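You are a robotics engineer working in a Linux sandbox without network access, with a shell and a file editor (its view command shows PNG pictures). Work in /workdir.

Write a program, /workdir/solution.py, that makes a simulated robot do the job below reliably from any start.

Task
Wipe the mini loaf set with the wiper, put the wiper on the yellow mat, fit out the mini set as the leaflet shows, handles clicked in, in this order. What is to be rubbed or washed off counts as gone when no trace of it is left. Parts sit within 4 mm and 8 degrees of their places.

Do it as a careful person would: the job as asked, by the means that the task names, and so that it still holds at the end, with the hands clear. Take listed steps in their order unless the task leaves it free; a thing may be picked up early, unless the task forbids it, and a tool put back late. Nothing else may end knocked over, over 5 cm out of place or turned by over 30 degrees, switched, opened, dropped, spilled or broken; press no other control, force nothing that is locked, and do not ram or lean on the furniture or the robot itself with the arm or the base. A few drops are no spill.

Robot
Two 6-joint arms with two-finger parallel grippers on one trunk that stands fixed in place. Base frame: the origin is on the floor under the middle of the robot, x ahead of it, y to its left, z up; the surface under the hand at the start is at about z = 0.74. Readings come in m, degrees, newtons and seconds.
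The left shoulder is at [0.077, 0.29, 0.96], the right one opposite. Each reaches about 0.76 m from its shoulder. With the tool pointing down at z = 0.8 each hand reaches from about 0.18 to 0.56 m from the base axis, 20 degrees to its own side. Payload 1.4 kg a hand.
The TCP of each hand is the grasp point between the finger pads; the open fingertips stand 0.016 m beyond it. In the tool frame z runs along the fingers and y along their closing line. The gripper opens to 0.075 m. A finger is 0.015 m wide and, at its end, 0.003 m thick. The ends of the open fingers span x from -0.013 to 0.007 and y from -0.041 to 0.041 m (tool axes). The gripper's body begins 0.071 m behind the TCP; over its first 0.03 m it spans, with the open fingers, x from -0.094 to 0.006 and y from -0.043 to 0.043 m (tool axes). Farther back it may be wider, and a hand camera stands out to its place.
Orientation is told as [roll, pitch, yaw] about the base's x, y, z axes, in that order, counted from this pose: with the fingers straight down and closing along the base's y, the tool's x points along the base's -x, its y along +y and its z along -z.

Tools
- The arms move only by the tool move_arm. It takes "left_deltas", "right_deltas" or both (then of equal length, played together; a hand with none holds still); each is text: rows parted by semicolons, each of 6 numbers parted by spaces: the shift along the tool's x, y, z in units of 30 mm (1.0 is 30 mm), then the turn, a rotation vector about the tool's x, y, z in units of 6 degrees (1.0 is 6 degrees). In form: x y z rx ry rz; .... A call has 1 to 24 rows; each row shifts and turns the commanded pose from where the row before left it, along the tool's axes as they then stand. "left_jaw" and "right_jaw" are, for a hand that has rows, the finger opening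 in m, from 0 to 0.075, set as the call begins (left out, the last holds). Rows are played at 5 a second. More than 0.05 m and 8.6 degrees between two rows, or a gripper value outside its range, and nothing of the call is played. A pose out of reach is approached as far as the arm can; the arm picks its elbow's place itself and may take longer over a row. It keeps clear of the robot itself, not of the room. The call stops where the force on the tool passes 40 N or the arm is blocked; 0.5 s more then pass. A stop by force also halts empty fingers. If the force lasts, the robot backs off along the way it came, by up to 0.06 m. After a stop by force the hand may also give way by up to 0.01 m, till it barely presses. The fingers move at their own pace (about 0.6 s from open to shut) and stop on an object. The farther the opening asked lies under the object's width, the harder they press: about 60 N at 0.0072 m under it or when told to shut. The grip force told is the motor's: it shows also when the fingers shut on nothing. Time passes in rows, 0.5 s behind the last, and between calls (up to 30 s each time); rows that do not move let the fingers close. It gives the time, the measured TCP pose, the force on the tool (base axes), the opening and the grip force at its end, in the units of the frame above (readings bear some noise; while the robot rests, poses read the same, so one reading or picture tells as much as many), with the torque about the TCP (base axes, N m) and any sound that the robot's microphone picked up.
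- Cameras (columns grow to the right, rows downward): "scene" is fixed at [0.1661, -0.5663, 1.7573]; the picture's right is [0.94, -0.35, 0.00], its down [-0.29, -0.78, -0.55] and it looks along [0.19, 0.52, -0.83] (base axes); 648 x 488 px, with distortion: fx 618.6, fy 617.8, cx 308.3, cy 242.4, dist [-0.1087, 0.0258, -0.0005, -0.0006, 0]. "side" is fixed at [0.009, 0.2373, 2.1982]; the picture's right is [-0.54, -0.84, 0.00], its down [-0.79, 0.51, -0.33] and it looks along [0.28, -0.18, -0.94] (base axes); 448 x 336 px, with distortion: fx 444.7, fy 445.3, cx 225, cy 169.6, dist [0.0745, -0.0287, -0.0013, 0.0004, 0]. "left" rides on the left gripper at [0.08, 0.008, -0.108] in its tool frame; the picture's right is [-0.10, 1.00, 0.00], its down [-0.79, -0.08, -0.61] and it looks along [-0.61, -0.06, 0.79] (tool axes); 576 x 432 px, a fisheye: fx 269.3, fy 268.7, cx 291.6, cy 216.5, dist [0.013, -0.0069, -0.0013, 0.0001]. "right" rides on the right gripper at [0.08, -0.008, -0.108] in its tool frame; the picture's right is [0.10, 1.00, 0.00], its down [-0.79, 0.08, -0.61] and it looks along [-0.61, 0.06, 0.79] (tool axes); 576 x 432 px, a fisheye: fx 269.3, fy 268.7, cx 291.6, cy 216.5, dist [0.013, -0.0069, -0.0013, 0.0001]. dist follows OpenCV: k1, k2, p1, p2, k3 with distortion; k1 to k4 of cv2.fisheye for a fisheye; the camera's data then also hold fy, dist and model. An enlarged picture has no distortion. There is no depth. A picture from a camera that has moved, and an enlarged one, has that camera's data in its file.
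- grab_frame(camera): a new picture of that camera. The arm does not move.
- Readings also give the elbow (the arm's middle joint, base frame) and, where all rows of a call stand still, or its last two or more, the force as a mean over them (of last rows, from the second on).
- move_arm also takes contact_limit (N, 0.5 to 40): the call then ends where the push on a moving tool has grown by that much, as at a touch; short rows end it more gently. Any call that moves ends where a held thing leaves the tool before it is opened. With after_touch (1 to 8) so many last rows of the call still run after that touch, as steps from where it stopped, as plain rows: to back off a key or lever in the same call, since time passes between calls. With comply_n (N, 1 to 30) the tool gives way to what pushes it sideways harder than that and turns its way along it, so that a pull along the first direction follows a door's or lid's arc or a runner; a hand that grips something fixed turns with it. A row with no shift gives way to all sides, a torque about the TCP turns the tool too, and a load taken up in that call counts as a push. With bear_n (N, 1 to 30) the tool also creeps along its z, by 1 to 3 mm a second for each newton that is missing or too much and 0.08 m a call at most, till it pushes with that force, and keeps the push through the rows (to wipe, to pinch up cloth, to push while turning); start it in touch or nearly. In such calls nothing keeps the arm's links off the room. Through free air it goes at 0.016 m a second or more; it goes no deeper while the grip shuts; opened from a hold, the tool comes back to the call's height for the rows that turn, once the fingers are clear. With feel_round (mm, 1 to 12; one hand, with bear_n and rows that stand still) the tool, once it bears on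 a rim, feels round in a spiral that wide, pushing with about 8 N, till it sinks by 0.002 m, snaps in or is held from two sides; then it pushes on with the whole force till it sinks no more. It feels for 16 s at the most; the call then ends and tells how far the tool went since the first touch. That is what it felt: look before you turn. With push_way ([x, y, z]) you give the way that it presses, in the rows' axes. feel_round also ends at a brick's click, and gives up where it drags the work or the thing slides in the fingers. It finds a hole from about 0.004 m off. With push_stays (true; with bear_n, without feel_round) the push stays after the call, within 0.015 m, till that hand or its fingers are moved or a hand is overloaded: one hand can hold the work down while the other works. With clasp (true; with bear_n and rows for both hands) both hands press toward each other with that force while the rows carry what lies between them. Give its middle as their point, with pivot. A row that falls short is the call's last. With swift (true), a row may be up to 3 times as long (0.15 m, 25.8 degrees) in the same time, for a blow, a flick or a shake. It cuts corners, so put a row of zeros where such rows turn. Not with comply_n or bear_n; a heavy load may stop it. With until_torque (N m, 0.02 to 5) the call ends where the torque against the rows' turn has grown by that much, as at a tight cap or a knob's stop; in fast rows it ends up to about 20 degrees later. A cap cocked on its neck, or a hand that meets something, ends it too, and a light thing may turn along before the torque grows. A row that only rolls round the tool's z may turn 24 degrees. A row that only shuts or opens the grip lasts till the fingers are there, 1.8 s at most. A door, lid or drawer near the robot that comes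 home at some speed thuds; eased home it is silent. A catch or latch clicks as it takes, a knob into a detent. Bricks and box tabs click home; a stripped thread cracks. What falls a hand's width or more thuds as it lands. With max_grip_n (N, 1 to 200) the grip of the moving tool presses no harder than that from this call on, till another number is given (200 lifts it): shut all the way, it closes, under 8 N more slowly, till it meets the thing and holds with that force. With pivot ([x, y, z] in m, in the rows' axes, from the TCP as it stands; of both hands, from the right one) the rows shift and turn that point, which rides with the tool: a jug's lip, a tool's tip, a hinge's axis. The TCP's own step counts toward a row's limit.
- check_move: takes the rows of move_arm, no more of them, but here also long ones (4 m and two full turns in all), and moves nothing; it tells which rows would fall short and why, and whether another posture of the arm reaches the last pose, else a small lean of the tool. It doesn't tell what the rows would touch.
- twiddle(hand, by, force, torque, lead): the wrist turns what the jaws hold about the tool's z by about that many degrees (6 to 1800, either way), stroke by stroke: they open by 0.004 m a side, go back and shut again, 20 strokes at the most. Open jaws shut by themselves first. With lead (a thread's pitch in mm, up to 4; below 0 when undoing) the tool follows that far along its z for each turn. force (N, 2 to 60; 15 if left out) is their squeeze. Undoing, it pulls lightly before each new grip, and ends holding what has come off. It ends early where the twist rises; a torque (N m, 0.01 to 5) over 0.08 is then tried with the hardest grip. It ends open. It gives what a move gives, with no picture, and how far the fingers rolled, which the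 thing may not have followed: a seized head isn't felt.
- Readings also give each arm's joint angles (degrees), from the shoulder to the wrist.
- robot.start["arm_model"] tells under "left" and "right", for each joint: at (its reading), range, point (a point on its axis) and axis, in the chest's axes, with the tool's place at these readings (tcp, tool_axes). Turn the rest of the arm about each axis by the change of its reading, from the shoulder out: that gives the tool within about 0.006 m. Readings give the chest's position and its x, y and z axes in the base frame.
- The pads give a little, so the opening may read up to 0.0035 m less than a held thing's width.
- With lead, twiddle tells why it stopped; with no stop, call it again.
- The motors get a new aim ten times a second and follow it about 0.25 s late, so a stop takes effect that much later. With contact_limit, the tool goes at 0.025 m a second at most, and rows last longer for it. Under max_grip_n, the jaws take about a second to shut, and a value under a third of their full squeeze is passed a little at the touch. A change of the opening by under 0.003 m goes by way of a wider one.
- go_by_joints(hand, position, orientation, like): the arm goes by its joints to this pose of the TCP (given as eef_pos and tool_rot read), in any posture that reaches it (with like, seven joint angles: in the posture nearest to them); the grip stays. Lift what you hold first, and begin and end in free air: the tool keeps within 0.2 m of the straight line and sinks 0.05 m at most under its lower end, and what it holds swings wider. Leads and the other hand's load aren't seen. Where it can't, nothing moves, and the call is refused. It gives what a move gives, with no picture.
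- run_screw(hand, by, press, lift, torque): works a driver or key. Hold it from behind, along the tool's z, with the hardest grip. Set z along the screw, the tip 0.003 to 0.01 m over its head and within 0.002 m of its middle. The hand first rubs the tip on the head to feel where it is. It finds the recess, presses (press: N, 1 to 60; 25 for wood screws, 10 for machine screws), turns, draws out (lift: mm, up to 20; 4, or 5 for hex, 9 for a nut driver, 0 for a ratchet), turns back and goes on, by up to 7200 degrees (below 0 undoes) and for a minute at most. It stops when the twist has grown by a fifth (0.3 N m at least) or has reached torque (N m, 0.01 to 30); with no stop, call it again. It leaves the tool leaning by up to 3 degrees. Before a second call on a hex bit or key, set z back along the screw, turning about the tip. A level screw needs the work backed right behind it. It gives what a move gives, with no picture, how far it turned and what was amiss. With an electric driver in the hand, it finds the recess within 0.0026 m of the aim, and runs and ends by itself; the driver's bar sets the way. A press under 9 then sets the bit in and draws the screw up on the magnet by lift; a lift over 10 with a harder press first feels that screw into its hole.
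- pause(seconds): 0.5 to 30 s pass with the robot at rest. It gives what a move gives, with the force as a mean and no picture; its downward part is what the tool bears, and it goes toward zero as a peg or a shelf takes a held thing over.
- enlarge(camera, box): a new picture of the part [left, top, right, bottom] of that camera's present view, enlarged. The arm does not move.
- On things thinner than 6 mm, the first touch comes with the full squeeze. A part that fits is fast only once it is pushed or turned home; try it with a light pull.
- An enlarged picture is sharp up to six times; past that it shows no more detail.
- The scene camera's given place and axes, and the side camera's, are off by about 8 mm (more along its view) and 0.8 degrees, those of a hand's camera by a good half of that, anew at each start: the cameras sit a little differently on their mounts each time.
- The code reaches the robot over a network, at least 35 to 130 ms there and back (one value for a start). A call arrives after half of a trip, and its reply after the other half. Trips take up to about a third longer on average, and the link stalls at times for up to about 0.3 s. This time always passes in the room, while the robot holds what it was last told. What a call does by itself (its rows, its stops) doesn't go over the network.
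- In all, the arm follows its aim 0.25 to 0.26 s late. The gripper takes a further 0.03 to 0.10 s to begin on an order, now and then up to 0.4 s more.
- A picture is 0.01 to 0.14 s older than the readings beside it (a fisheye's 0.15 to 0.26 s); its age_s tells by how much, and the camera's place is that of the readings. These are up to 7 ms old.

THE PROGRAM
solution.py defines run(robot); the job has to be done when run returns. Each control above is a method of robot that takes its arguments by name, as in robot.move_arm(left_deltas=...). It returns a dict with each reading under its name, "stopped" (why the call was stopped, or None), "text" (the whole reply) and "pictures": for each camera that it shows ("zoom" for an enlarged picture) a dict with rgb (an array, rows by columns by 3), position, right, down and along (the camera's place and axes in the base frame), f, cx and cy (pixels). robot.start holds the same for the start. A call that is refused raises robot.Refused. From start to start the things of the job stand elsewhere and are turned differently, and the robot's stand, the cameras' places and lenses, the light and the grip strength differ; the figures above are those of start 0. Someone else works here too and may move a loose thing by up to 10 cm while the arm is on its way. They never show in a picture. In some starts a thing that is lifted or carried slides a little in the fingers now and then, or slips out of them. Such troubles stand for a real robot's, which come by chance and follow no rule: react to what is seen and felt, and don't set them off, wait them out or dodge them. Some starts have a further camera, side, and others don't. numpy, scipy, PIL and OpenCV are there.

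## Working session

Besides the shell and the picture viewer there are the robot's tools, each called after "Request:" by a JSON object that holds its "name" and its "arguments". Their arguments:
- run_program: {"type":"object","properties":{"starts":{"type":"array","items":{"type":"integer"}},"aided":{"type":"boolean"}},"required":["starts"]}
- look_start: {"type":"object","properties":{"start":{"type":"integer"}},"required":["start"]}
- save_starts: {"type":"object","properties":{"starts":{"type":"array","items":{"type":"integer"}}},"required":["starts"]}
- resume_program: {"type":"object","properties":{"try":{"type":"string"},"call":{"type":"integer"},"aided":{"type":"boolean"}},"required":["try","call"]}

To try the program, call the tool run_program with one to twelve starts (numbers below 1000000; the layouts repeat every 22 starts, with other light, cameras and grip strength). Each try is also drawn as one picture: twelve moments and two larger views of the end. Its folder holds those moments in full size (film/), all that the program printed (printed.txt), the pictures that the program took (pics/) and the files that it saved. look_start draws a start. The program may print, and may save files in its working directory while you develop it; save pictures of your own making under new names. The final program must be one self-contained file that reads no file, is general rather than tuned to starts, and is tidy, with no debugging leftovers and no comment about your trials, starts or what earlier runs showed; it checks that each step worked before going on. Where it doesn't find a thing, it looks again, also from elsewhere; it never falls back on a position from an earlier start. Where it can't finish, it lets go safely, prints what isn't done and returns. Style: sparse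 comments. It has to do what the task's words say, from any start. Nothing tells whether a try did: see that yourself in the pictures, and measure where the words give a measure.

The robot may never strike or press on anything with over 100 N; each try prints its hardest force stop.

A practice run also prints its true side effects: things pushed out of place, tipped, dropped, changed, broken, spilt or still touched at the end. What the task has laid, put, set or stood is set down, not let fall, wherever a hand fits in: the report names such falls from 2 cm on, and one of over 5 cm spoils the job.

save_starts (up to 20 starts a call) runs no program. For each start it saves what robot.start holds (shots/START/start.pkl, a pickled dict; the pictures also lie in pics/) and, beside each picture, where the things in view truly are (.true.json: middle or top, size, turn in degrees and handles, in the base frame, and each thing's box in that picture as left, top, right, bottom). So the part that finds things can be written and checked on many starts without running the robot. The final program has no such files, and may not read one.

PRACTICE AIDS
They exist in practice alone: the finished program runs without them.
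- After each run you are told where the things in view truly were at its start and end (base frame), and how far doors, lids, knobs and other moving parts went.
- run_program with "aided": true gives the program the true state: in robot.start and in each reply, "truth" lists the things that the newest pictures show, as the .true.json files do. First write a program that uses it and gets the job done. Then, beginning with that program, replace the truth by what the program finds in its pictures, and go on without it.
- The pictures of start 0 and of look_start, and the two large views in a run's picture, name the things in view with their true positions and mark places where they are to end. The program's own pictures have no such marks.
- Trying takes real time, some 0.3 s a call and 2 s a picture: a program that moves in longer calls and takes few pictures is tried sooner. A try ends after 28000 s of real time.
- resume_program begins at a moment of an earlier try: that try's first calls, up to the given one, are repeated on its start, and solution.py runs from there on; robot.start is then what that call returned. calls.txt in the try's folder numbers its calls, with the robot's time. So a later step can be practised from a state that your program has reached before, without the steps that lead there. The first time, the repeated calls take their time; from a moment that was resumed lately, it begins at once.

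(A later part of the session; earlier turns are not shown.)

```bash
cd /workdir && cat src/h_hands.py
```

```text
# ---------------------------------------------------------------- moving things

STILL = np.eye(4)[None]
LIFT = offset(z=np.array([0, 22, 50]))
SLANTS = offset(z=9) @ offset(R=turn('y', np.array([0, -3, 3, -6, 6]))) @ offset(z=-9)
PARKING = {side: tool([0.16, 0.525 * side, 0.98], 66 * side, 5) for side in (-1, 1)}
UP = np.array([0.0, 0.0, 1.0])


class Place:
    """Poses for a thing in a holder's frame, the shifts on the way there, the slants that it may have there,
    and how deep in mm it sinks into a slot or socket."""

    def __init__(self, holder, poses, steps=LIFT, slants=STILL, depth=0.0):
        self.holder, self.poses, self.steps, self.slants, self.depth = holder, poses, steps, slants, depth

    @property
    def origin(self):
        return np.eye(4) if self.holder is None else self.holder.pose

    def holds(self, thing):
        if thing.place is None or isinstance(thing.holder, Arm):
            return False
        misses = (gap(self.origin @ pose @ offset(z=12), thing.pose @ offset(z=12)) for pose in self.poses)
        return any(mm < 3.6 and deg < (10 if thing.kind is DIVIDER else 4) for mm, deg in misses)


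class Route:
    """An arm and a grip that take a thing, slanted as given, to a pose of a place."""

    def __init__(self, cost, thing, arm=None, grips=None, grip=None, start=None, place=None, pose=None, end=None):
        self.cost, self.thing, self.arm, self.grips, self.grip = cost, thing, arm, grips, grip
        self.start, self.place, self.pose, self.end = start, place, pose, end
        self.source = thing.stance

    def at(self, x=0.0, y=0.0, z=0.0):
        """The tool's pose with the thing shifted by so many mm from its place."""
        return self.place.origin @ offset(x, y, z) @ self.pose @ self.end @ inv(self.thing.place)

    def miss(self):
        """The thing's shift from its place in mm."""
        return (inv(self.place.origin) @ self.thing.pose - self.pose)[:3, 3] / MM

    def engaged(self):
        """Whether a lid is on its rim or a handle in its sockets already."""
        return self.place.holder is not None and np.all(np.abs(self.miss()) < [150 if self.thing.kind is LID else 4, 4, 4])


class Hands(Cell):

    def travel(self, arm, goal, jaw=None):
        """Goes by the joints, with the shoulder raised as far as what lies between asks for."""
        if not arm.held and jaw is None:
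            jaw = arm.width
        if goal is not PARKING[arm.side]:
            self.park(*(other for other in self.arms if other is not arm))
        room, (centres, radii) = self.room(), hand_balls(max(arm.width, jaw or 0))
        if arm.held:
            load = apply(arm.held.place, np.r_[arm.held.shape.P[::4], arm.held.shape.corners().reshape(-1, 3)])
            centres, radii = np.r_[centres, load], np.r_[radii, np.zeros(len(load))]
        a, b, t = arm.meant, arm.angles(goal)[0], np.linspace(0, 1, 41)[:, None]
        ways = []
        for lift in np.radians([0, 3, 6, 10, 15, 22]):
            wait = min(0.12, lift)
            way = a + (b - a) * np.clip((t - wait) / (1 - 2 * wait), 0, 1)
            way[:, 1:2] -= lift * np.minimum(1, np.minimum(t, 1 - t) / 0.2)
            poses = arm.placed(way)
            clear = room.clearance(apply(poses, centres), radii)
            need = np.min([clear[i] + 0.25 * norm(poses[:, :3, 3] - poses[i, :3, 3], axis=1) / MM for i in (0, -1)], 0)
            ways.append((min(0, (clear - np.minimum(need, 22) + 2).min()), way, poses))
            if ways[-1][0] == 0:
                break
        _, way, poses = max(ways, key=lambda found: found[0])
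        note('travel', arm.name, 'lifts', [round(float(w[0])) for w in ways], goal[:3, 3] * 1000)  # dev
        rows = np.cumsum([0] + [max(*np.divide(gap(A, B), (36, 7.2)), 1e-6) for A, B in zip(poses, poses[1:])])
        share = np.linspace(0, 1, int(rows[-1] * 1.1) + 3)[1:]
        share -= 0.08 / np.pi * np.sin(2 * np.pi * share)
        path = np.transpose([np.interp(share * rows[-1], rows, joint) for joint in way.T])
        if arm.adrift and room.clearance(apply(arm.pose, centres), radii) > 20:
            arm.regain()
        for _ in range(3):
            if arm.play(path, jaw=jaw):
                break
            self.check(arm)
            path = path[norm(path - arm.q, axis=1).argmin():]
        self.check(arm)

    def park(self, *arms):
        for arm in arms:
            if not arm.parked:
                self.travel(arm, PARKING[arm.side])
                arm.parked = True

    def check(self, arm):
        """Raises Astray where the fingers have nothing between them any more."""
        if arm.held and (arm.width < 0.4 * arm.grip_width or 'left the tool' in arm.heard):
            note('SLIPPED', arm.held.name, arm.width, arm.held.pose[:3, 3] * 1000)  # dev
            raise Astray(arm.held)

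    def overlooks(self, points, count, *own):
        """Brings a hand's camera over points, which may be a thing's own, each time to another spot; yields its arm."""
        points, room = points[np.linspace(0, len(points) - 1, 24).astype(int)], self.room()
        x, y, z = grid((-150, -110, -75, -40, 0), (-70, -35, 0, 35, 70), (150, 185, 220))
        spots, costs, poses = points.mean(0) + np.c_[x, y, z] * MM, [], []
        turns = tips(0, 0, 0, *grid(np.arange(-90, 91, 18), (-5, 3, 12, 22, 32)))[:, :3, :3]
        for arm in self.arms:
            T = frame(spots[:, None], turns) @ frame(-arm.eye[:3, 3])
            cost = room.strain(arm, T, 0.075, 10) + 1.5 * np.abs(arm.angles(T)[0] - arm.meant).max(-1) + arm.parked
            fine = np.isfinite(cost)
            P = apply(inv(T[fine] @ arm.eye), points)
            behind = hidden(P.reshape(-1, 3), apply(inv(arm.eye), gripper_faces(0.075))).reshape(P.shape[:2])
            cost[fine] += 60 * (behind | ~arm.lens.in_sight(P, 12)).mean(1)
            costs.append(cost)
            poses.append(T)
        blocked = np.array([hidden(points - spot, self.cover(frame(spot), *own)).mean() for spot in spots])
        costs = np.array(costs) + (60 * blocked + ((x + 50) / 60) ** 2 + (y / 45) ** 2)[:, None]
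        for _ in range(count):
            a, s, t = np.unravel_index(costs.argmin(), costs.shape)
            if not np.isfinite(costs.min()):
                return
            note('overlook', self.arms[a].name, '%.1f' % costs.min(), x[s], y[s], z[s], round(yaw_of(poses[a][s, t] @ HALF_TURN)))  # dev
            self.travel(self.arms[a], poses[a][s, t], 0.075)
            yield self.arms[a]
            costs[:, norm(spots[:, :2] - spots[s, :2], axis=1) < 0.068] += 30

    def lookouts(self, near=None):
        """Pictures from one place after the other, each with the area worth searching."""
        self.park(*self.arms)
        for camera in self.fixed:
            yield self.picture(camera), BENCH
        spots = np.transpose(grid((0.38, 0.58), (-0.32, -0.1, 0.12, 0.34)))
        for x, y in sorted(spots, key=lambda spot: 0 if near is None else norm(spot - near[:2])):
            arm = self.left if y > 0 else self.right
            self.travel(arm, tool([0.16 + 0.6 * x, y, 0.9], -20 * arm.side * (abs(y) < 0.2), 50 * x - 19), 0.075)
            view = self.picture(arm)
            if self.set.place is not None:
                self.see(view, self.set)
            yield view, around((x, y), 0.2)

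    def find(self, things, near=None):
        for view, area in self.lookouts(near):
            for kind in dict.fromkeys(thing.kind for thing in things):
                lost = [thing for thing in things if thing.kind is kind and thing.place is None]
                if lost and (kind is SET or self.set.place is not None):
                    self.search(view, lost, area)
            if self.mat is None and self.set.place is not None:
                self.search_mat(view)
            if self.mat and all(thing.place is not None for thing in things):
                return True
        return False

    def free_seats(self, kind):
        return [seat for seat in self.seats[kind] if not any(seat.holds(thing) for thing in self.known() if thing.kind is kind)]

    def drop(self, thing):
        """Gives a thing up for lost, and takes the hand that held it away."""
        arm = thing.holder
        self.lose(thing)
        if isinstance(arm, Arm):
            arm.line(arm.pose, free=False, jaw=arm.grip_width + 0.02)
            arm.line(backed(arm.pose, 60))

    def recover(self, thing):
        """Finds a thing again that has slipped, has been moved or has missed its place."""
        last, middle, views = thing.pose, thing.points().mean(0), []
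        self.drop(thing)
        self.last = last; checkpoint(self, 'astray')  # dev
        seats = self.free_seats(thing.kind)
        patch = level_grid(around(middle, 0.05), 0.0, 0.02)
        patch[..., 2] = np.minimum(self.room().heights(patch), TABLE + 0.06) + 2 * MM
        for arm in self.overlooks(patch.reshape(-1, 3), 3):
            views.append(self.picture(arm))
            self.see(views[-1], self.set)
            views[-1].camera = arm.camera
            if len(views) > 1 and self.trace(views, thing, last, [seat.origin @ seat.poses[0] for seat in seats]):
                break
        if thing.place is None and not self.find([thing], middle):
            raise Stuck('a %s is nowhere to be seen' % thing.name)
        thing.traced = True
        for seat in seats:
            if seat.holds(thing):
                self.put(thing, inv(seat.origin) @ thing.pose, spread(0.7, 0.7), seat.holder)
        note('RECOVERED', thing.name, thing.holder and thing.holder.name, mmdeg(inv(flat(0, 0)) @ thing.pose))  # dev

    def toil(self, arm, thing, place, room):
        """The cost of each grip at each pose of a place, and the slant that goes with it."""
        ways, costs = place.origin @ place.steps @ (place.poses[:, None] @ place.slants)[:, :, None], []
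        for grips in thing.kind.grips:
            poses = ways @ grips.poses[:, None, None, None]
            if thing.kind is HANDLE:
                poses = np.concatenate([poses, backed(poses[..., :1, :, :], np.array([[20], [45]]))], -3)
            costs.append(room.strain(arm, poses, grips.opening).max(-1) + grips.cost[:, None, None] / 2)
        cost = np.concatenate(costs) + (np.degrees(np.arccos(place.slants[:, 2, 2])) / 3) ** 2
        return cost.min(-1), cost.argmin(-1)

    def plan(self, thing, goal, stands=()):
        """The best route to the goal, or the first of two that lead there by way of a stand."""
        room, grips = self.room(thing), [(grips, pose) for grips in thing.kind.grips for pose in grips.poses]
        here = Place(None, thing.stance[None], LIFT, SLANTS if thing.slotted else STILL)
        out, into = ([self.toil(arm, thing, place, room) for arm in self.arms] for place in (here, goal))
        take, bring = (np.array([cost.min(1) for cost, _ in ends]) for ends in (out, into))
        best = Route(np.inf, thing)
        for place in (goal, *stands):
            there = into if place is goal else [self.toil(arm, thing, place, room) for arm in self.arms]
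            costs = np.array([cost for cost, _ in there])
            total = take[..., None] + costs
            if place is not goal:
                detour = norm((place.origin @ place.poses - thing.pose)[:, :2, 3], axis=1)
                total += 6 + (bring[..., None] + costs).min((0, 1)) + detour
            if total.size and total.min() < best.cost:
                a, g, p = np.unravel_index(total.argmin(), total.shape)
                best = Route(total.min(), thing, self.arms[a], *grips[g], here.slants[out[a][1][g, 0]],
                             place, place.poses[p], place.slants[there[a][1][g, p]])
            if not np.isfinite(take).any():
                break
        return best

    def on_bench(self, thing, poses):
        """Whether a thing at these poses keeps to the ground that the job's things took up at the start."""
        P = apply(poses, thing.shape.corners().reshape(-1, 3))
        return (P[..., :2] @ self.bounds[:, :2].T + self.bounds[:, 2]).max((1, 2)) < 0.02

    def stands(self, thing):
        """Places where a thing can be put down to be gripped anew."""
        if thing.kind in (DIVIDER, HANDLE):
            return self.free_seats(thing.kind)
        poses = flat(*grid(np.arange(0.3, 0.62, 0.03), np.arange(-0.2, 0.5, 0.045), np.arange(-180, 180, 22.5)))
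        poses = poses[self.on_bench(thing, poses)]
        return [Place(None, poses[Room(self.known(thing), 0).clearance(apply(poses, thing.shape.P[::3])) > 14], LIFT[::2])]

    def grasp(self, route):
        """Closes the fingers on a thing; False where it stands so differently that the route has to be planned anew."""
        arm, thing, grips = route.arm, route.thing, route.grips
        self.travel(arm, backed(thing.stance @ route.start @ route.grip, 45), grips.opening)
        if thing.holder is None:
            self.doubt(thing, carried(spread([4, 4, 0.4], [0.5, 0.5, 2]), frame(R=thing.pose[:3, :3].T)))
        if not self.look(arm, thing, *{thing.holder} - {None, self.set}) and not thing.traced:
            raise Astray(thing)
        if np.any(np.greater(gap(route.source, thing.stance), (14, 8))):
            return False
        route.source, thing.traced = thing.stance, False
        pose = thing.stance @ route.start @ route.grip
        arm.reach(backed(pose, 20), 3)
        arm.reach(pose, 1.8)
        note('grip at', mmdeg(inv(pose) @ arm.pose), arm.force)  # dev
        arm.jaws(0)
        note('shut', thing.name, arm.width, mmdeg(inv(pose) @ arm.pose))  # dev
        if not max(0.4 * grips.width, grips.width - 0.01) < arm.width < grips.width + 0.003:
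            arm.jaws(grips.opening)
            arm.line(backed(pose, 50))
            raise Astray(thing)
        # the pads square the thing up; it keeps only its shift and turn in their plane
        slip = untwist(inv(arm.pose) @ thing.pose @ route.grip) * [1, 0, 1, 0, 1, 0]
        self.put(thing, twist(slip) @ inv(route.grip), spread(0.1, 0.1), arm)
        self.doubt_grip(thing, 1)
        arm.grip_width, arm.heard = grips.width, ''
        return True

    def carry(self, route, goal):
        """Lifts the thing, takes it to a pose of the tool and looks how it sits in the fingers there."""
        arm = route.arm
        start = arm.placed(arm.meant)
        for z, step in ((22, 8), (50, 15)):
            arm.line(raised(start, z), step=step)
            self.check(arm)
        self.travel(arm, goal)
        self.look_held(arm)

    def doubt_grip(self, thing, mm):
        """Allows for sliding and turning between the pads, and for rolling where the thing is round."""
        self.doubt(thing, carried(spread([mm, 0.15, mm], [0.3, 1.3 * mm, 0.3]), inv(thing.place) @ offset(z=10)))
        if thing.kind is HANDLE:
            self.doubt(thing, carried(spread(0, [1.3 * mm, 0, 0]), offset(z=BAR_Z)))

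    def look_held(self, arm):
        for mm in (1, 6):
            self.doubt_grip(arm.held, mm)
            seen = self.look(arm, arm.held)
            self.check(arm)
            if seen:
                return

    def release(self, route, cov):
        """Lets the thing go at its place and draws the hand up."""
        arm = route.arm
        arm.line(arm.pose, step=8, free=False)
        arm.jaws(route.grips.opening)
        self.put(route.thing, route.pose, cov, route.place.holder)
        arm.line(backed(arm.pose, 20), backed(arm.pose, 48), step=12)

    def inspect(self, arm, thing):
        """Looks at a thing that was put down; what lies in a tin shows only from above."""
        if (thing.holder is not self.set or thing.kind in (LID, HANDLE)) and self.look(arm, thing):
            return
        if not any(self.look(other, thing) for other in self.overlooks(thing.points(), 2, thing)):
            raise Astray(thing)

    def drag(self, lid, newtons):
        """Draws a lid within reach, with two fingertips pressed on its top; False where there is no way."""
        room, opening, shares = self.room(lid), 0.05, (0, 0.33, 0.67, 1)
        x, yaw, lean = grid((-20, 10, 35, 60), np.arange(-180, 180, 15), (20, 30, 38, 45))
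        touches = tips(x, 0, 9.4 + 6 * np.sin(np.radians(lean)), yaw, lean)
        touches = touches[(np.abs(apply(touches, [[0, 0.03, 0.016], [0, -0.03, 0.016]])[..., 0]) < 0.075).all(1)]
        dx, dy, spin = grid(np.arange(-300, 0, 30), np.arange(-90, 91, 30), (-30, 0, 30))
        ways = offset(np.outer(dx, shares), np.outer(dy, shares)) @ upright(lid.pose) @ offset(R=turn('z', np.outer(spin, shares)))
        clear = Room(self.known(lid), 0).clearance(apply(ways, lid.shape.P[::3]))
        fine = (clear[:, 1:] > np.minimum(clear[:, :1], 12) - 1).all(1) & self.on_bench(lid, ways[:, -1])
        if not fine.any():
            return False
        ways, effort, found = ways[fine], (np.hypot(dx, dy) / 60 + np.abs(spin) / 30)[fine], []
        for arm in self.arms:
            after = self.toil(arm, lid, Place(None, ways[:, -1], LIFT[::2]), room)[0].min(0)
            cost = room.strain(arm, ways @ touches[:, None, None], opening).max(-1) + 3 * after + effort
            cost += norm(touches[:, :2, 3], axis=1)[:, None] / 0.04
            t, w = np.unravel_index(cost.argmin(), cost.shape)
            found.append((cost[t, w], arm, touches[t], ways[w]))
        cost, arm, touch, way = min(found, key=lambda entry: entry[0])
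        note('DRAG', arm.name, cost, apply(touch, [0, 0, 0.016]) * 1000, 180 - tilt_of(touch), way[0, :2, 3] * 1000, way[-1, :2, 3] * 1000, yaw_of(way[0]), yaw_of(way[-1]))  # dev
        if not np.isfinite(cost):
            return False
        self.travel(arm, raised(way[0] @ touch, 45), opening)
        self.doubt(lid, spread([4, 4, 0], [0, 0, 2]))
        if not self.look(arm, lid):
            raise Astray(lid)
        if gap(way[0], lid.pose)[0] < 12:
            arm.line(raised(way[0] @ touch, 4), step=12)
            for share in (0.3, 1):
                arm.line(way[0] @ touch, step=4, free=False, force=-share * newtons * UP)
            note('drag press', arm.force, (arm.pose - way[0] @ touch)[:3, 3] * 1000)  # dev
            start, pull = arm.pose, unit(way[-1, :3, 3] - way[0, :3, 3])
            arm.line(*way[1:] @ touch, step=10, free=False, force=newtons * (0.3 * pull - UP))
            note('dragged', arm.force, (arm.pose - way[-1] @ touch)[:3, 3] * 1000)  # dev
            moved = arm.pose @ inv(start) @ way[0]
            self.put(lid, flat(*moved[:2, 3], yaw_of(moved)), spread([8, 8, 0.3], [0.1, 0.1, 5]))
            arm.line(arm.pose, free=False)
            arm.line(raised(arm.pose, 60))
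            self.inspect(arm, lid)
        return True
```

```bash
cd /workdir && cat src/g_cell.py src/f_kinds.py src/k_run.py
```

```text
# ---------------------------------------------------------------- looking

BENCH = np.array([0.24, 0.78, -0.48, 0.56])


class Astray(Exception):
    """A thing is not where it was thought to be."""

    def __init__(self, thing):
        self.thing = thing


class Stuck(Exception):
    """The job cannot go on."""


class Cell:
    """The robot, its cameras and the things that they have shown."""

    def __init__(self, robot):
        self.robot, self.belief, self.things = robot, Belief(), []
        self.left, self.right = self.arms = [Arm(robot, name, self.belief) for name in ('left', 'right')]
        self.fixed = [FixedCamera(name, robot.start['pictures'][name], self.belief)
                      for name in ('scene', 'side') if name in robot.start['pictures']]
        self.set, self.rack, self.cloth, self.mat = Thing(SET), Thing(RACK), Thing(CLOTH), None
        self.floors, self.dividers, self.lids = ([Thing(kind) for _ in range(3)] for kind in (FLOOR, DIVIDER, LID))
        self.handles = [Thing(HANDLE), Thing(HANDLE)]
        self.seats, self.bounds = {}, None

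    def known(self, *but):
        return [thing for thing in self.things if thing.place is not None and thing not in but]

    def room(self, *but):
        return Room([thing for thing in self.known(*but) if not isinstance(thing.holder, Arm)])

    def put(self, thing, place, cov, holder=None):
        thing.place, thing.holder = place, holder
        self.belief.renew(thing, cov)
        for arm in self.arms:
            arm.held = thing if holder is arm else None if arm.held is thing else arm.held
        if thing not in self.things:
            self.things.append(thing)

    def lose(self, thing):
        self.put(thing, None, ON_TABLE)
        thing.done = thing.clicked = False

    def doubt(self, thing, cov):
        self.belief.loosen(thing.slots, cov)

    def picture(self, eye, points=None):
        """A new picture; with points in the base frame, an enlarged one round them."""
        reply = None
        if not all(arm.rested for arm in self.arms):
            rest = self.robot.pause(seconds=0.5)
            for arm in self.arms:
                arm.read(rest)
                arm.rested = True
        if points is not None:
            P = apply(inv(eye.camera), points)
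            uv = eye.lens.project(P[eye.lens.in_sight(P)])
            if len(uv):
                size = np.array([eye.lens.w, eye.lens.h])
                half = np.clip(np.ptp(uv, axis=0).max() / 2 + 12, 40, 160)
                middle = np.clip((uv.min(0) + uv.max(0)) / 2, half, size - half)
                reply = self.robot.enlarge(camera=eye.name, box=[int(v) for v in (*middle - half, *middle + half)])
        reply = reply or self.robot.grab_frame(camera=eye.name)
        view = View(reply['pictures'].get('zoom') or reply['pictures'][eye.name])
        view.eye, view.camera, view.cover = eye, eye.camera, eye.faces()
        return view

    def cover(self, camera, *but):
        back = inv(camera)
        return np.concatenate([NO_FACES] + [apply(back @ other.pose, other.shape.faces) for other in self.known(*but)])

    def see(self, view, thing):
        """Fits a thing to a picture and learns from it; None where it doesn't show as expected."""
        eye, cover, shape = view.eye, self.cover(view.eye.camera, thing), thing.shape

        def fitter(prior, cov):
            fit = locate(view, shape, prior, cov, cover)
            good = fit.score > thing.kind.least and fit.count > 24 and fit.off < 6
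            note_fit(self, view, thing, shape, prior, fit, cover, good)  # dev
            return fit if good else None

        noise = spread(0.5, 0.2) if view.fisheye else spread(0.2, 0.1)
        parts = {eye, thing, thing.holder or thing}
        return self.belief.measure(lambda: inv(eye.camera) @ thing.pose, parts, noise, fitter)

    def see_fingers(self, view):
        arm = view.eye

        def fitter(prior, cov):
            fit = locate(view, finger_shape(arm.width), prior, cov)
            note('fingers', arm.name, 'score %.2f off %.1f' % (fit.score, fit.off), mmdeg(inv(prior) @ fit.T))  # dev
            return fit if fit.score > 0.5 else None

        view.cover = NO_FACES
        self.belief.measure(lambda: inv(arm.eye), [arm], spread(0.3, 0.15), fitter)
        view.cover = arm.faces()

    def look(self, arm, thing, *others):
        """Learns from a wide picture of the set and the things, then from a close one of the first."""
        view = self.picture(arm)
        for other in (self.set, *others):
            self.see(view, other)
        wide = self.see(view, thing)
        return bool(self.see(self.picture(arm, thing.points()), thing) or wide)

    def search(self, view, lost, area):
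        """Looks for lost things of one kind on the table, and enters those that a close picture bears out."""
        eye, kind, shape = view.eye, lost[0].kind, lost[0].shape
        taken = [box for thing in self.known() for box in apply(thing.pose, thing.shape.corners())]
        rough, level = (carried(cov, inv(kind.rest)) for cov in (spread([4, 4, 2], [1, 1, 2.5]), spread([15, 15, 0.3], [0.1, 0.1, 3])))

        def judge(picture, T):
            fit = locate(picture, shape, inv(eye.camera) @ T, rough, self.cover(eye.camera), tries=2)
            T = eye.camera @ fit.T @ inv(kind.rest)
            return (2 * fit.score + fit.tab) / 3 * (fit.count > 40), flat(*T[:2, 3], yaw_of(T)) @ kind.rest

        def free(T):
            return Room(self.known(self.mat), 0).clearance(apply(T @ inv(kind.rest), [[0, 0, 0.003]])) > 10

        found = sightings(view, eye.camera, shape, flat(0, 0) @ kind.rest, area, kind.yaws, taken, 3 + 3 * len(lost))
        ranked = sorted((judge(view, T) for T in found if free(T)), key=lambda pair: -pair[0])
        for score, T in ranked:
            if lost and score > kind.least - 0.1 and free(T):
                close = view if kind is SET else self.picture(eye, apply(T, shape.P))
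                turns = (T, T @ HALF_TURN) if kind is LID else (T,)
                score, T = max((judge(close, pose) for pose in turns), key=lambda pair: pair[0])
                note('search', eye.name, kind.name, '%.2f' % score, T[:2, 3] * 1000, '%.0f' % yaw_of(T))  # dev
                if score > kind.least + 0.05:
                    self.put(lost[0], T, level)
                    if self.see(close, lost[0]):
                        lost = lost[1:]
                    else:
                        self.lose(lost[0])

    def plan_view(self, view, z, area=BENCH, cell=2 * MM):
        """Points of a level grid, their colours, and which of them the picture has."""
        points = level_grid(area, z, cell)
        return (points, *view.colours(apply(inv(view.eye.camera), points)))

    def search_mat(self, view):
        points, rgb, shown = self.plan_view(view, TABLE + 4 * MM)
        both = ndimage.binary_closing(shown & (yellowish(rgb) | reddish(rgb)), np.ones((5, 5)))
        patch = largest_patch(both, 5000, 9)
        if patch is not None:
            centre, size, yaw = cv2.minAreaRect((points[patch, :2] / MM).astype(np.float32))
            note('mat', view.eye.name, np.round(centre), np.round(size), round(yaw))  # dev
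            if min(size) > 150 and max(size) < 260:
                self.mat = Thing(Kind('mat', block_shape(size[0] / 2, size[1] / 2, 0, 4)))
                self.put(self.mat, flat(*np.multiply(centre, MM), yaw), ON_TABLE)

    def cloth_cells(self, view):
        """Where the picture shows the cloth, as points at about its height."""
        for z in (10, 40):
            points, rgb, shown = self.plan_view(view, TABLE + z * MM)
            patch = largest_patch(shown & reddish(rgb), 350)
            if patch is None:
                return None
            if np.any(np.abs(apply(inv(self.set.pose), points[patch].mean(0))[:2]) > [0.08, 0.15]):
                break
        return points[patch]

    def trace(self, views, thing, last, seats):
        """Seeks a thing that was last at a pose, in one of the seats or wherever it may have fallen."""
        kind, rough = thing.kind, spread(2.5, 3)
        guesses = [T for T in (last, *seats) if gap(T, last)[0] < 150] + list(landings(views, kind.shape, kind.rest, last, self.room()))
        covers, found = [self.cover(view.camera) for view in views], []
        for T in guesses:
            cov, fits = carried(rough, frame(kind.shape.P.mean(0))), []
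            for view, cover in list(zip(views, covers)) * 2:
                fits.append(locate(view, kind.shape, inv(view.camera) @ T, cov, cover, 2))
                T, cov = view.camera @ fits[-1].T, fits[-1].cov + spread(0.7, 0.3)
            twin = any(other.kind is kind and norm(other.points().mean(0) - apply(T, kind.shape.P.mean(0))) < 0.006 for other in self.known())
            score = sum(fit.score * fit.count for fit in fits[len(views):]) / (sum(fit.count for fit in fits[len(views):]) + 15)
            found.append((0 if twin else score, T))
            note('trace', '%.2f' % score, twin, [(round(float(f.score), 2), f.count) for f in fits[len(views):]], mmdeg(inv(flat(0, 0)) @ T).round(1))  # dev
        score, T = max(found, key=lambda pair: pair[0])
        for view in views: note('traced', view=view, items=[(kind.shape, inv(view.camera) @ T, self.cover(view.camera))])  # dev
        if score > kind.least:
            self.put(thing, T, spread(1.5, 1.5))
            if not self.look(views[-1].eye, thing):
                self.lose(thing)
        return thing.place is not None


# ---------------------------------------------------------------- kinds of things

HALF_TURN = offset(R=turn('z', 180))
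ON_TABLE = spread([3, 3, 0.3], [0.1, 0.1, 2])


class Grips:
    """Tool poses in a thing's frame, with their cost, the opening to come with and the width to be held."""

    def __init__(self, poses, cost, opening, width):
        self.poses, self.cost, self.opening, self.width = poses, cost, opening, width


class Kind:
    """A shape with the turns to try when it is sought, the ways to hold it, and how it lies when it has fallen."""

    def __init__(self, name, shape, yaws=None, grips=(), rest=np.eye(4), least=0.55):
        self.name, self.shape, self.yaws, self.grips, self.rest, self.least = name, shape, yaws, grips, rest, least


def plate_grips(x, heights, shifts, leans, opening, thickness):
    """Grips from above on the faces of an upright plate that faces along x."""
    z, shift, lean, way = grid(heights, shifts, leans, (-1, 1))
    cost = ((lean - 20) / 16) ** 2 + shift / 12 + (z - min(heights)) / 6
    return Grips(tips(x, way * shift, z, 90 * way, lean), cost, opening, thickness)


def edge_grips():
    """Grips across a divider's upper corners."""
    lean, yaw = grid((15, 25, 35), (0, 180))
    return Grips(tips(0, 0, 40, yaw, lean) @ offset(z=10), 3 + ((lean - 20) / 16) ** 2, 0.075, 0.0625)


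def handle_grips():
    shift, lean, roll, way = grid((0, -10), (15, 28, 38, 46), (-55, -45, -35, -20, 0, 20, 35, 45, 55), (-1, 1))
    poses = offset(z=BAR_Z, R=turn('x', roll)) @ tips(way * (shift + 11 * np.tan(np.radians(lean))), 0, -10, 90 - 90 * way, lean)
    return Grips(poses, ((lean - 25) / 18) ** 2 + ((np.abs(roll) - 15) / 30) ** 2 - shift / 20, 0.029, 0.0146)


SQUARE, HALF_ROUND, ROUND = np.arange(-24, 25, 3), np.arange(-90, 90, 4), np.arange(-180, 180, 6)
SET = Kind('loaf set', set_shape(), SQUARE, least=0.4)
RACK = Kind('rack', rack_shape(), SQUARE, least=0.45)
FLOOR = Kind('false floor', floor_shape(), HALF_ROUND, [plate_grips(0, (13, 16), (0, 9), (12, 20, 27, 33), 0.03, 0.009)])
DIVIDER = Kind('divider', divider_shape(), ROUND,
               [plate_grips(0, (26, 29), (0, 10), (12, 20, 28, 35, 41), 0.024, 0.0016), edge_grips()],
               offset(-20, 0, 0.8, turn('y', 90)))
LID = Kind('lid', lid_shape(), HALF_ROUND, [plate_grips(-82.3, (15.5,), (0,), (8, 16, 25, 34, 41), 0.024, 0.0024)])
HANDLE = Kind('handle', handle_shape(), ROUND, [handle_grips()], offset(0, 35, 1.2, turn('x', 84)), 0.42)
CLOTH = Kind('wiper', block_shape(60, 60, -10, 85))


def reddish(rgb):
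    r, g, b = np.moveaxis(rgb.astype(float) + 3, -1, 0)
    return (r > 1.65 * g) & (r > 1.3 * b) & (b > 0.75 * g)


def yellowish(rgb):
    r, g, b = np.moveaxis(rgb.astype(float) + 3, -1, 0)
    return (g > 1.65 * b) & (r > g) & (r < 1.65 * g)


def largest_patch(mask, least, thin=3):
    """The largest patch of a mask once its thin parts are gone; None if it has too few cells."""
    labels, n = ndimage.label(ndimage.binary_opening(mask, np.ones((thin, thin))))
    sizes = np.bincount(labels.ravel(), minlength=2)[1:]
    return labels == sizes.argmax() + 1 if sizes.max() >= least else None


def run(robot):
    job = Job(robot)
    steps = [('finding the things', job.survey), ('wiping, and the wiper on the mat', job.wipe),
             ('the false floors', job.fit_floors), ('the dividers', job.fit_dividers), ('the lids', job.fit_lids),
             ('the handles', job.fit_handles), ('the last check', job.review)]
    try:
        while steps:
            steps[0][1]()
            steps.pop(0)
    except (Stuck, robot.Refused) as reason:
        print('Stopped: %s. Not done: %s.' % (reason, '; '.join(name for name, _ in steps)))
    job.withdraw()
```

```bash
cd /workdir && cat src/b_vision.py
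```

```text
# ---------------------------------------------------------------- pictures

EDGE = 0.025
NO_FACES = np.zeros((0, 4, 3))


class Shape:
    """Edge samples, opaque four-sided faces and solid boxes of a rigid thing, given in mm."""

    def __init__(self):
        self.P, self.D = np.zeros((0, 3)), np.zeros((0, 3))
        self.radius, self.tag = np.zeros(0), np.zeros(0, str)
        self.faces, self.seats, self.halves = NO_FACES, np.zeros((0, 4, 4)), np.zeros((0, 3))

    def line(self, a, b, tag, radius=0.0, step=4.0, n=None):
        a, b = np.array(a, float), np.array(b, float)
        n = n or max(1, round(norm(b - a) / step))
        P = (a + np.outer((np.arange(n) + 0.5) / n, b - a)) * MM
        for r in ([radius, -radius] if radius else [0.0]):
            self.P, self.D = np.r_[self.P, P], np.r_[self.D, np.tile(unit(b - a), (n, 1))]
            self.radius, self.tag = np.r_[self.radius, [r * MM] * n], np.r_[self.tag, [tag] * n]

    def ring(self, c, r, tag, n=8):
        for t in np.arange(n) * 2 * np.pi / n:
            p, d = c + r * np.array([np.cos(t), np.sin(t), 0]), np.array([-np.sin(t), np.cos(t), 0])
            self.line(p - d, p + d, tag, n=1)

    def face(self, *corners):
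        self.faces = np.r_[self.faces, np.array([corners], float) * MM]

    def band(self, lower, upper):
        for i in range(4):
            self.face(lower[i - 1], lower[i], upper[i], upper[i - 1])

    def block(self, lower, upper):
        self.band(lower, upper)
        self.face(*lower)
        self.face(*upper)

    def solid(self, x0, x1, y0, y1, z0, z1, T=np.eye(4)):
        self.seats = np.r_[self.seats, [T @ offset((x0 + x1) / 2, (y0 + y1) / 2, (z0 + z1) / 2)]]
        self.halves = np.r_[self.halves, [np.abs([x1 - x0, y1 - y0, z1 - z0]) * MM / 2]]

    def box(self, x0, x1, y0, y1, z0, z1):
        self.block(oblong(x0, x1, y0, y1, z0), oblong(x0, x1, y0, y1, z1))
        self.solid(x0, x1, y0, y1, z0, z1)

    def add(self, other, T):
        self.P, self.D = np.r_[self.P, apply(T, other.P)], np.r_[self.D, other.D @ T[:3, :3].T]
        self.radius, self.tag = np.r_[self.radius, other.radius], np.r_[self.tag, other.tag]
        self.faces = np.r_[self.faces, apply(T, other.faces)]
        self.seats, self.halves = np.r_[self.seats, T @ other.seats], np.r_[self.halves, other.halves]

    def corners(self):
        return apply(self.seats, self.halves[:, None] * np.transpose(grid(*[(-1, 1)] * 3)))

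    def rims(self):
        """Points along the edges of the solids."""
        return np.concatenate([np.linspace(box[i], box[i + k], int(norm(box[i + k] - box[i]) / (3.5 * MM)) + 2)
                               for box in self.corners() for k in (1, 2, 4) for i in range(8) if not i & k])

    def outline(self, T):
        """Sample points in the camera's frame; those of a rod lie on its silhouette."""
        P, D = apply(T, self.P), self.D @ T[:3, :3].T
        return P + self.radius[:, None] * unit(np.cross(D, P)), D


def oblong(x0, x1, y0, y1, z):
    return [(x0, y0, z), (x1, y0, z), (x1, y1, z), (x0, y1, z)]


def hidden(P, faces, slack=0.4 * MM):
    """Which points lie behind one of the faces, all in the camera's frame."""
    if not len(faces) or not len(P):
        return np.zeros(len(P), bool)
    sides = np.cross(faces, np.roll(faces, -1, 1))
    s = (P @ sides.reshape(-1, 3).T).reshape(len(P), -1, 4)
    within = (s > 0).all(2) | (s < 0).all(2)
    n = unit(np.cross(faces[:, 2] - faces[:, 0], faces[:, 3] - faces[:, 1]))
    d = (n * faces.mean(1)).sum(1)
    n, d = n * np.sign(d)[:, None], np.abs(d)
    return (within & (P @ n.T > d + slack)).any(1)


class Picture:
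    BINS = 8

    def __init__(self, rgb):
        self.rgb, (self.h, self.w) = rgb, rgb.shape[:2]
        self.grad = self.maps = None

    def gradients(self):
        if self.grad is None:
            soft = cv2.GaussianBlur(np.log(self.rgb.astype(np.float32) + 0.3 * self.rgb.mean()), (0, 0), 0.8)
            self.grad = np.dstack([cv2.Sobel(soft, -1, 1, 0) / 8, cv2.Sobel(soft, -1, 0, 1) / 8])
        return self.grad

    @staticmethod
    def strength(gx, gy, nx, ny):
        across = norm(gx * nx + gy * ny, axis=-1)
        return np.maximum(across - 0.8 * norm(gy * nx - gx * ny, axis=-1), 0)

    def edge_maps(self):
        """Per edge direction and per tolerance, how surely an edge passes each pixel."""
        if self.maps is None:
            g = self.gradients()
            u, v = np.meshgrid(np.arange(self.w, dtype=np.float32), np.arange(self.h, dtype=np.float32))
            self.maps = {r: np.zeros((self.BINS, self.h, self.w), np.float32) for r in (1, 2, 4)}
            for b in range(self.BINS):
                nx, ny = float(np.cos(b * np.pi / self.BINS)), float(np.sin(b * np.pi / self.BINS))
                s = self.strength(g[..., :3], g[..., 3:], nx, ny)
                crest = np.all([s >= cv2.remap(s, u + k * nx, v + k * ny, cv2.INTER_LINEAR) for k in (-1, 1)], 0)
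                s = crest * s * s / (s * s + EDGE ** 2)
                for r in self.maps:
                    disc = cv2.getStructuringElement(cv2.MORPH_ELLIPSE, (2 * r + 1, 2 * r + 1))
                    m = cv2.GaussianBlur(cv2.dilate(s, disc), (0, 0), 0.6 * r)
                    self.maps[r][b, 1:-1, 1:-1] = (m - 0.5 * cv2.blur(m, (31, 31)))[1:-1, 1:-1]
        return self.maps

    def profiles(self, uv, n, reach):
        """Edge strength along the normals n, in half-pixel steps."""
        d = np.arange(-2 * reach, 2 * reach + 1) / 2
        at = (uv[:, None] + d[:, None] * n[:, None]).astype(np.float32)
        g = self.gradients()
        gx, gy = (cv2.remap(np.ascontiguousarray(part), at[..., 0], at[..., 1], cv2.INTER_CUBIC)
                  for part in (g[..., :3], g[..., 3:]))
        return d, self.strength(gx, gy, n[:, 0, None, None], n[:, 1, None, None])


class View(Picture):
    """A picture with its lens, and the faces in the camera's frame that hide parts of it."""

    def __init__(self, picture):
        super().__init__(picture['rgb'])
        axes = np.stack([picture['right'], picture['down'], picture['along']], 1)
        self.told = frame(picture['position'], Rotation.from_matrix(axes).as_matrix())
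        self.c, self.cover, self.fisheye = picture, NO_FACES, picture.get('model') == 'fisheye'

    def project(self, P):
        c, (x, y, z) = self.c, np.moveaxis(P, -1, 0)
        k = c.get('dist', np.zeros(5))
        if self.fisheye:
            r = np.hypot(x, y) + 1e-12
            t = np.arctan2(r, z)
            g = t * (1 + k[0] * t ** 2 + k[1] * t ** 4 + k[2] * t ** 6 + k[3] * t ** 8) / r
            x, y = x * g, y * g
        else:
            x, y = (np.clip(v / np.maximum(z, 1e-4), -4, 4) for v in (x, y))
            r = np.minimum(x * x + y * y, 1.0)
            g = 1 + k[0] * r + k[1] * r ** 2 + k[4] * r ** 3
            x, y = (x * g + 2 * k[2] * x * y + k[3] * (r + 2 * x * x),
                    y * g + k[2] * (r + 2 * y * y) + 2 * k[3] * x * y)
        return np.stack([c['cx'] + c['f'] * x, c['cy'] + c.get('fy', c['f']) * y], -1) - 0.5

    def in_sight(self, P, margin=4):
        u, v = np.moveaxis(self.project(P), -1, 0)
        ok = (u > margin) & (u < self.w - 1 - margin) & (v > margin) & (v < self.h - 1 - margin)
        return ok & (P[..., 2] > (0.5 if self.fisheye else 0.2) * norm(P, axis=-1))

    def colours(self, P):
        """The colours at a grid of points in the camera's frame, and where the picture has them."""
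        uv = self.project(P).astype(np.float32)
        return cv2.remap(self.rgb, uv, None, cv2.INTER_LINEAR, borderMode=cv2.BORDER_REPLICATE), self.in_sight(P, 1)

    def samples(self, shape, T, cover=None):
        """Pixels, normals and their change with a twist of the shape at T in the camera's frame."""
        P, D = shape.outline(T)
        uv = self.project(P)
        t = self.project(P + 1e-4 * D) - uv
        moves = np.stack([np.broadcast_to(a, P.shape) for a in T[:3, :3].T]
                         + [np.cross(a, P - T[:3, 3]) for a in T[:3, :3].T], 1)
        J = (self.project(P[:, None] + 1e-5 * moves) - uv[:, None]) / 1e-5
        seen = self.in_sight(P) & (norm(np.cross(D, unit(P)), axis=1) > 0.25)
        if cover is not None:
            seen[seen] = ~hidden(P[seen], np.r_[apply(T, shape.faces), self.cover, cover])
        return uv, unit(t[:, ::-1] * [1, -1]), J, seen


class Fit:
    """A shape's pose in a camera's frame, with its covariance and the share of edges that were met."""

    def __init__(self, T, cov, met=np.zeros(0), tags=np.zeros(0, str), off=0.0):
        self.T, self.cov, self.count, self.off = T, cov, len(met), off
        self.score = met.mean() if len(met) else 0.0
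        self.tab = met[tags == 'tab'].mean() if (tags == 'tab').sum() > 7 else self.score


def edge_offsets(view, uv, n, reach):
    """Offsets of the edge crests along each normal, and how sure each is."""
    d, s = view.profiles(uv, n, reach)
    a, b, c = s[:, :-2], s[:, 1:-1], s[:, 2:]
    crest = (b > a) & (b >= c)
    at = d[1:-1] + 0.25 * (a - c) / np.minimum(a - 2 * b + c, -1e-9) * crest
    return at, crest * b * b / (b * b + EDGE ** 2)


def refine(view, shape, T, prior, cov, cover=NO_FACES, widths=(2.0, 1.4, 1.0, 0.7, 0.7)):
    """Draws the shape's edges onto the picture's."""
    known = inv(cov)
    seen = view.samples(shape, T, cover)[3]
    if seen.sum() < 8:
        return Fit(T, cov)
    share = min(1.0, 40 / seen.sum())
    for width in widths:
        uv, n, J, _ = (v[seen] for v in view.samples(shape, T))
        A = (J * n[:, None]).sum(2)
        at, sure = edge_offsets(view, uv, n, int(3 * width) + 1)
        step, away = np.zeros(6), untwist(inv(prior) @ T)
        for _ in range(6):
            w = sure * np.exp(-0.5 * ((at - (A @ step)[:, None]) / width) ** 2)
            total = w.sum(1)
            aim = (w * at).sum(1) / (total + 1e-9)
            weight = share * total / (total + 0.25) / 0.5 ** 2
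            H = (A.T * weight) @ A + known
            step = np.linalg.solve(H, A.T @ (weight * aim) - known @ away)
        T = T @ twist(step)
    away = untwist(inv(prior) @ T)
    return Fit(T, inv(H), w.max(1), shape.tag[seen], float(np.sqrt(away @ known @ away)))


def locate(view, shape, prior, cov, cover=NO_FACES, tries=6):
    """Finds the shape within about three deviations of the prior, in the camera's frame."""
    uv, n, J, seen = view.samples(shape, prior, cover)
    if seen.sum() < 8:
        return Fit(prior, cov)
    rng = np.random.default_rng(0)
    pick = rng.permutation(np.flatnonzero(seen))[:400]
    L = np.linalg.cholesky(cov + 1e-14 * np.eye(6))
    B = np.einsum('nkd,kj->jnd', J[pick], L)
    _, sigma, axes = np.linalg.svd(B.reshape(6, -1).T / np.sqrt(len(pick)), full_matrices=False)
    B, L = np.einsum('ij,jnd->ind', axes, B).astype(np.float32), L @ axes.T
    layer = np.round(np.arctan2(n[pick, 1], n[pick, 0]) * view.BINS / np.pi).astype(int) % view.BINS
    maps, base = view.edge_maps(), uv[pick].astype(np.float32) + 0.5
    caution = max(0.003, 0.5 / len(pick))

    def worth(Z, r, count):
        out = []
        for z in np.array_split(Z, len(Z) // 4000 + 1):
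            at = (base[:count] + np.tensordot(z.astype(np.float32), B[:, :count], 1)).astype(np.int32)
            out.append(maps[r][layer[:count], at[..., 1].clip(0, view.h - 1), at[..., 0].clip(0, view.w - 1)].mean(1))
        return np.concatenate(out) - caution * (Z * Z).sum(1)

    def best_apart(Z, value, keep, apart):
        chosen = []
        for i in np.argsort(-value)[:40 * keep]:
            if not chosen or norm((Z[chosen] - Z[i]) * sigma, axis=1).min() > apart:
                chosen.append(i)
                if len(chosen) == keep:
                    break
        return Z[chosen]

    count = int(np.clip(6 * np.prod(np.maximum(1.0, sigma * 0.8)), 300, 100000))
    Z = np.r_[np.zeros((1, 6)), 1.25 * rng.standard_normal((count, 6))]
    Z = best_apart(Z, worth(Z, 4, 120), 120, 4.0)
    for r, jump, keep in ((4, 2.0, 60), (2, 1.2, 24), (1, 0.6, tries)):
        value = worth(Z, r, 400)
        for _ in range(10):
            trial = Z[:, None] + rng.standard_normal((len(Z), 12, 6)) * np.minimum(0.6, jump / (sigma + 1e-9))
            v = worth(trial.reshape(-1, 6), r, 400).reshape(len(Z), -1)
            better = v.max(1) > value
            Z[better], value[better] = trial[better, v.argmax(1)[better]], v.max(1)[better]
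        Z = best_apart(Z, value, keep, r + 0.5)
    fits = [refine(view, shape, prior @ twist(L @ z), prior, cov, cover) for z in Z]
    return max(fits, key=lambda f: f.score * min(1.0, f.count / seen.sum()) ** 0.3 - caution * f.off ** 2)


def around(point, reach):
    return np.repeat(point[:2], 2) + np.array([-1, 1, -1, 1]) * reach


def level_grid(area, z, cell):
    X, Y = np.meshgrid(np.arange(area[0], area[1], cell), np.arange(area[2], area[3], cell))
    return np.dstack([X, Y, np.full_like(X, z)])


def sightings(view, camera, shape, rest, area, yaws, taken, keep):
    """Likely poses of a shape that lies as at rest, turned by one of the yaws, in the area and off the taken outlines."""
    P, D = apply(rest, shape.P), shape.D @ rest[:3, :3].T
    P += shape.radius[:, None] * unit(np.cross(D, [0, 0, 1]))
    level = np.abs(D[:, 2]) < 0.3
    crowd = (np.abs(P[:, None, 2] - P[level, 2]) < 2.5 * MM).sum(1) * level
    z = P[crowd.argmax(), 2]
    use = np.random.default_rng(0).permutation(np.flatnonzero(level & (np.abs(P[:, 2] - z) < 4 * MM)))[:90]
    P, D, cell = P[use], D[use], 1.8 * MM
    pad = int(norm(P[:, :2], axis=1).max() / cell) + 2
    points = level_grid(np.add(area, np.array([-1, 1, -1, 1]) * pad * cell), z, cell)
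    rgb, shown = view.colours(apply(inv(camera), points))
    maps = Picture(rgb).edge_maps()[1] * shown
    h, w = np.subtract(shown.shape, 2 * pad)
    worth = np.zeros((len(yaws), h, w), np.float32)
    for total, yaw in zip(worth, yaws):
        at, d = np.round(P @ turn('z', yaw).T / cell).astype(int) + pad, D @ turn('z', yaw).T
        layers = np.round(np.arctan2(d[:, 0], -d[:, 1]) * view.BINS / np.pi).astype(int) % view.BINS
        for layer, (i, j, _) in zip(layers, at):
            total += maps[layer, j:j + h, i:i + w]
    best, found = worth.max(0), []
    for outline in taken:
        cv2.fillConvexPoly(best, cv2.convexHull(((outline[:, :2] - area[::2]) / cell).astype(np.int32)), -1.0)
    for _ in range(keep):
        j, i = np.unravel_index(best.argmax(), best.shape)
        found.append(flat(*points[j + pad, i + pad, :2], yaws[worth[:, j, i].argmax()], 0) @ rest)
        best[max(j - 6, 0):j + 7, max(i - 6, 0):i + 7] = -1.0
    return found


def agreement(view, shape, poses, r, count):
    """How well some of a shape's edges meet the picture's, for many poses in the base frame."""
    use = np.random.default_rng(0).permutation(len(shape.P))[:count]
    T = (inv(view.camera) @ poses).astype(np.float32)
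    uv, on = (view.project(P) for P in (apply(T, shape.P[use] + step * shape.D[use]).astype(np.float32) for step in (0, MM)))
    layer = np.round(np.arctan2(*np.moveaxis((on - uv) * [1, -1], -1, 0)) * view.BINS / np.pi).astype(int) % view.BINS
    u, v = np.moveaxis((uv + 0.5).astype(int), -1, 0)
    return view.edge_maps()[r][layer, v.clip(0, view.h - 1), u.clip(0, view.w - 1)].mean(1)


def landings(views, shape, rest, last, room, keep=10):
    """Likely poses of a shape that fell from its last pose and now lies on what was there, level or aslant."""
    rng, area, rims = np.random.default_rng(0), around(last[:3, 3], 0.25), shape.rims()
    heights = ndimage.minimum_filter(room.heights(level_grid(area, 0.0, MM)), 2)
    rest = rest @ frame(-shape.P.mean(0))
    lever = np.radians(norm(apply(rest, rims), axis=1).max() / MM)

    def poses(Z):
        T = offset(Z[:, 0], Z[:, 1], 0, turn('z', Z[:, 2]) @ turn('x', Z[:, 3]) @ turn('y', Z[:, 4])) @ rest
        P = apply(T.astype(np.float32), rims)
        i = ((P[..., :2] - area[::2]) / MM).astype(int).clip(0, min(heights.shape) - 1)
        T[:, 2, 3] += (heights[i[..., 1], i[..., 0]] - P[..., 2]).max(1)
        return T

    def best(Z, r, count, keep, apart):
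        value = np.concatenate([sum(agreement(view, shape, T, r, count) for view in views)
                                for T in map(poses, np.array_split(Z, len(Z) // 3000 + 1))])
        Z = Z[np.argsort(-value)]
        first = np.unique(np.round(Z * [1, 1, lever, lever / 2, lever / 2] / apart), axis=0, return_index=True)[1]
        return Z[np.sort(first)[:keep]]

    scatter = np.array([[18, 18, 12, 0, 0], [45, 45, 200, 0, 0], [18, 18, 12, 15, 15], [30, 30, 200, 30, 30]])
    Z = np.r_[apply(last, shape.P.mean(0))[:2] / MM, yaw_of(last), 0, 0] + rng.standard_normal((240000, 5)) * np.tile(scatter, (60000, 1))
    Z = best(Z, 4, 30, 1200, 4)
    for r, jump, count, apart in ((4, 3, 500, 5), (4, 2, 200, 6), (2, 1.5, 100, 7), (2, 1, 50, 9), (2, 0.6, keep, 12)):
        steps = rng.standard_normal((len(Z), 24, 5)) * jump / [1, 1, lever, lever / 2, lever / 2]
        steps[:, :10, 3:], steps[:, 0] = 0, 0
        Z = best((Z[:, None] + steps).reshape(-1, 5), r, 80, count, apart)
    return poses(Z)
```

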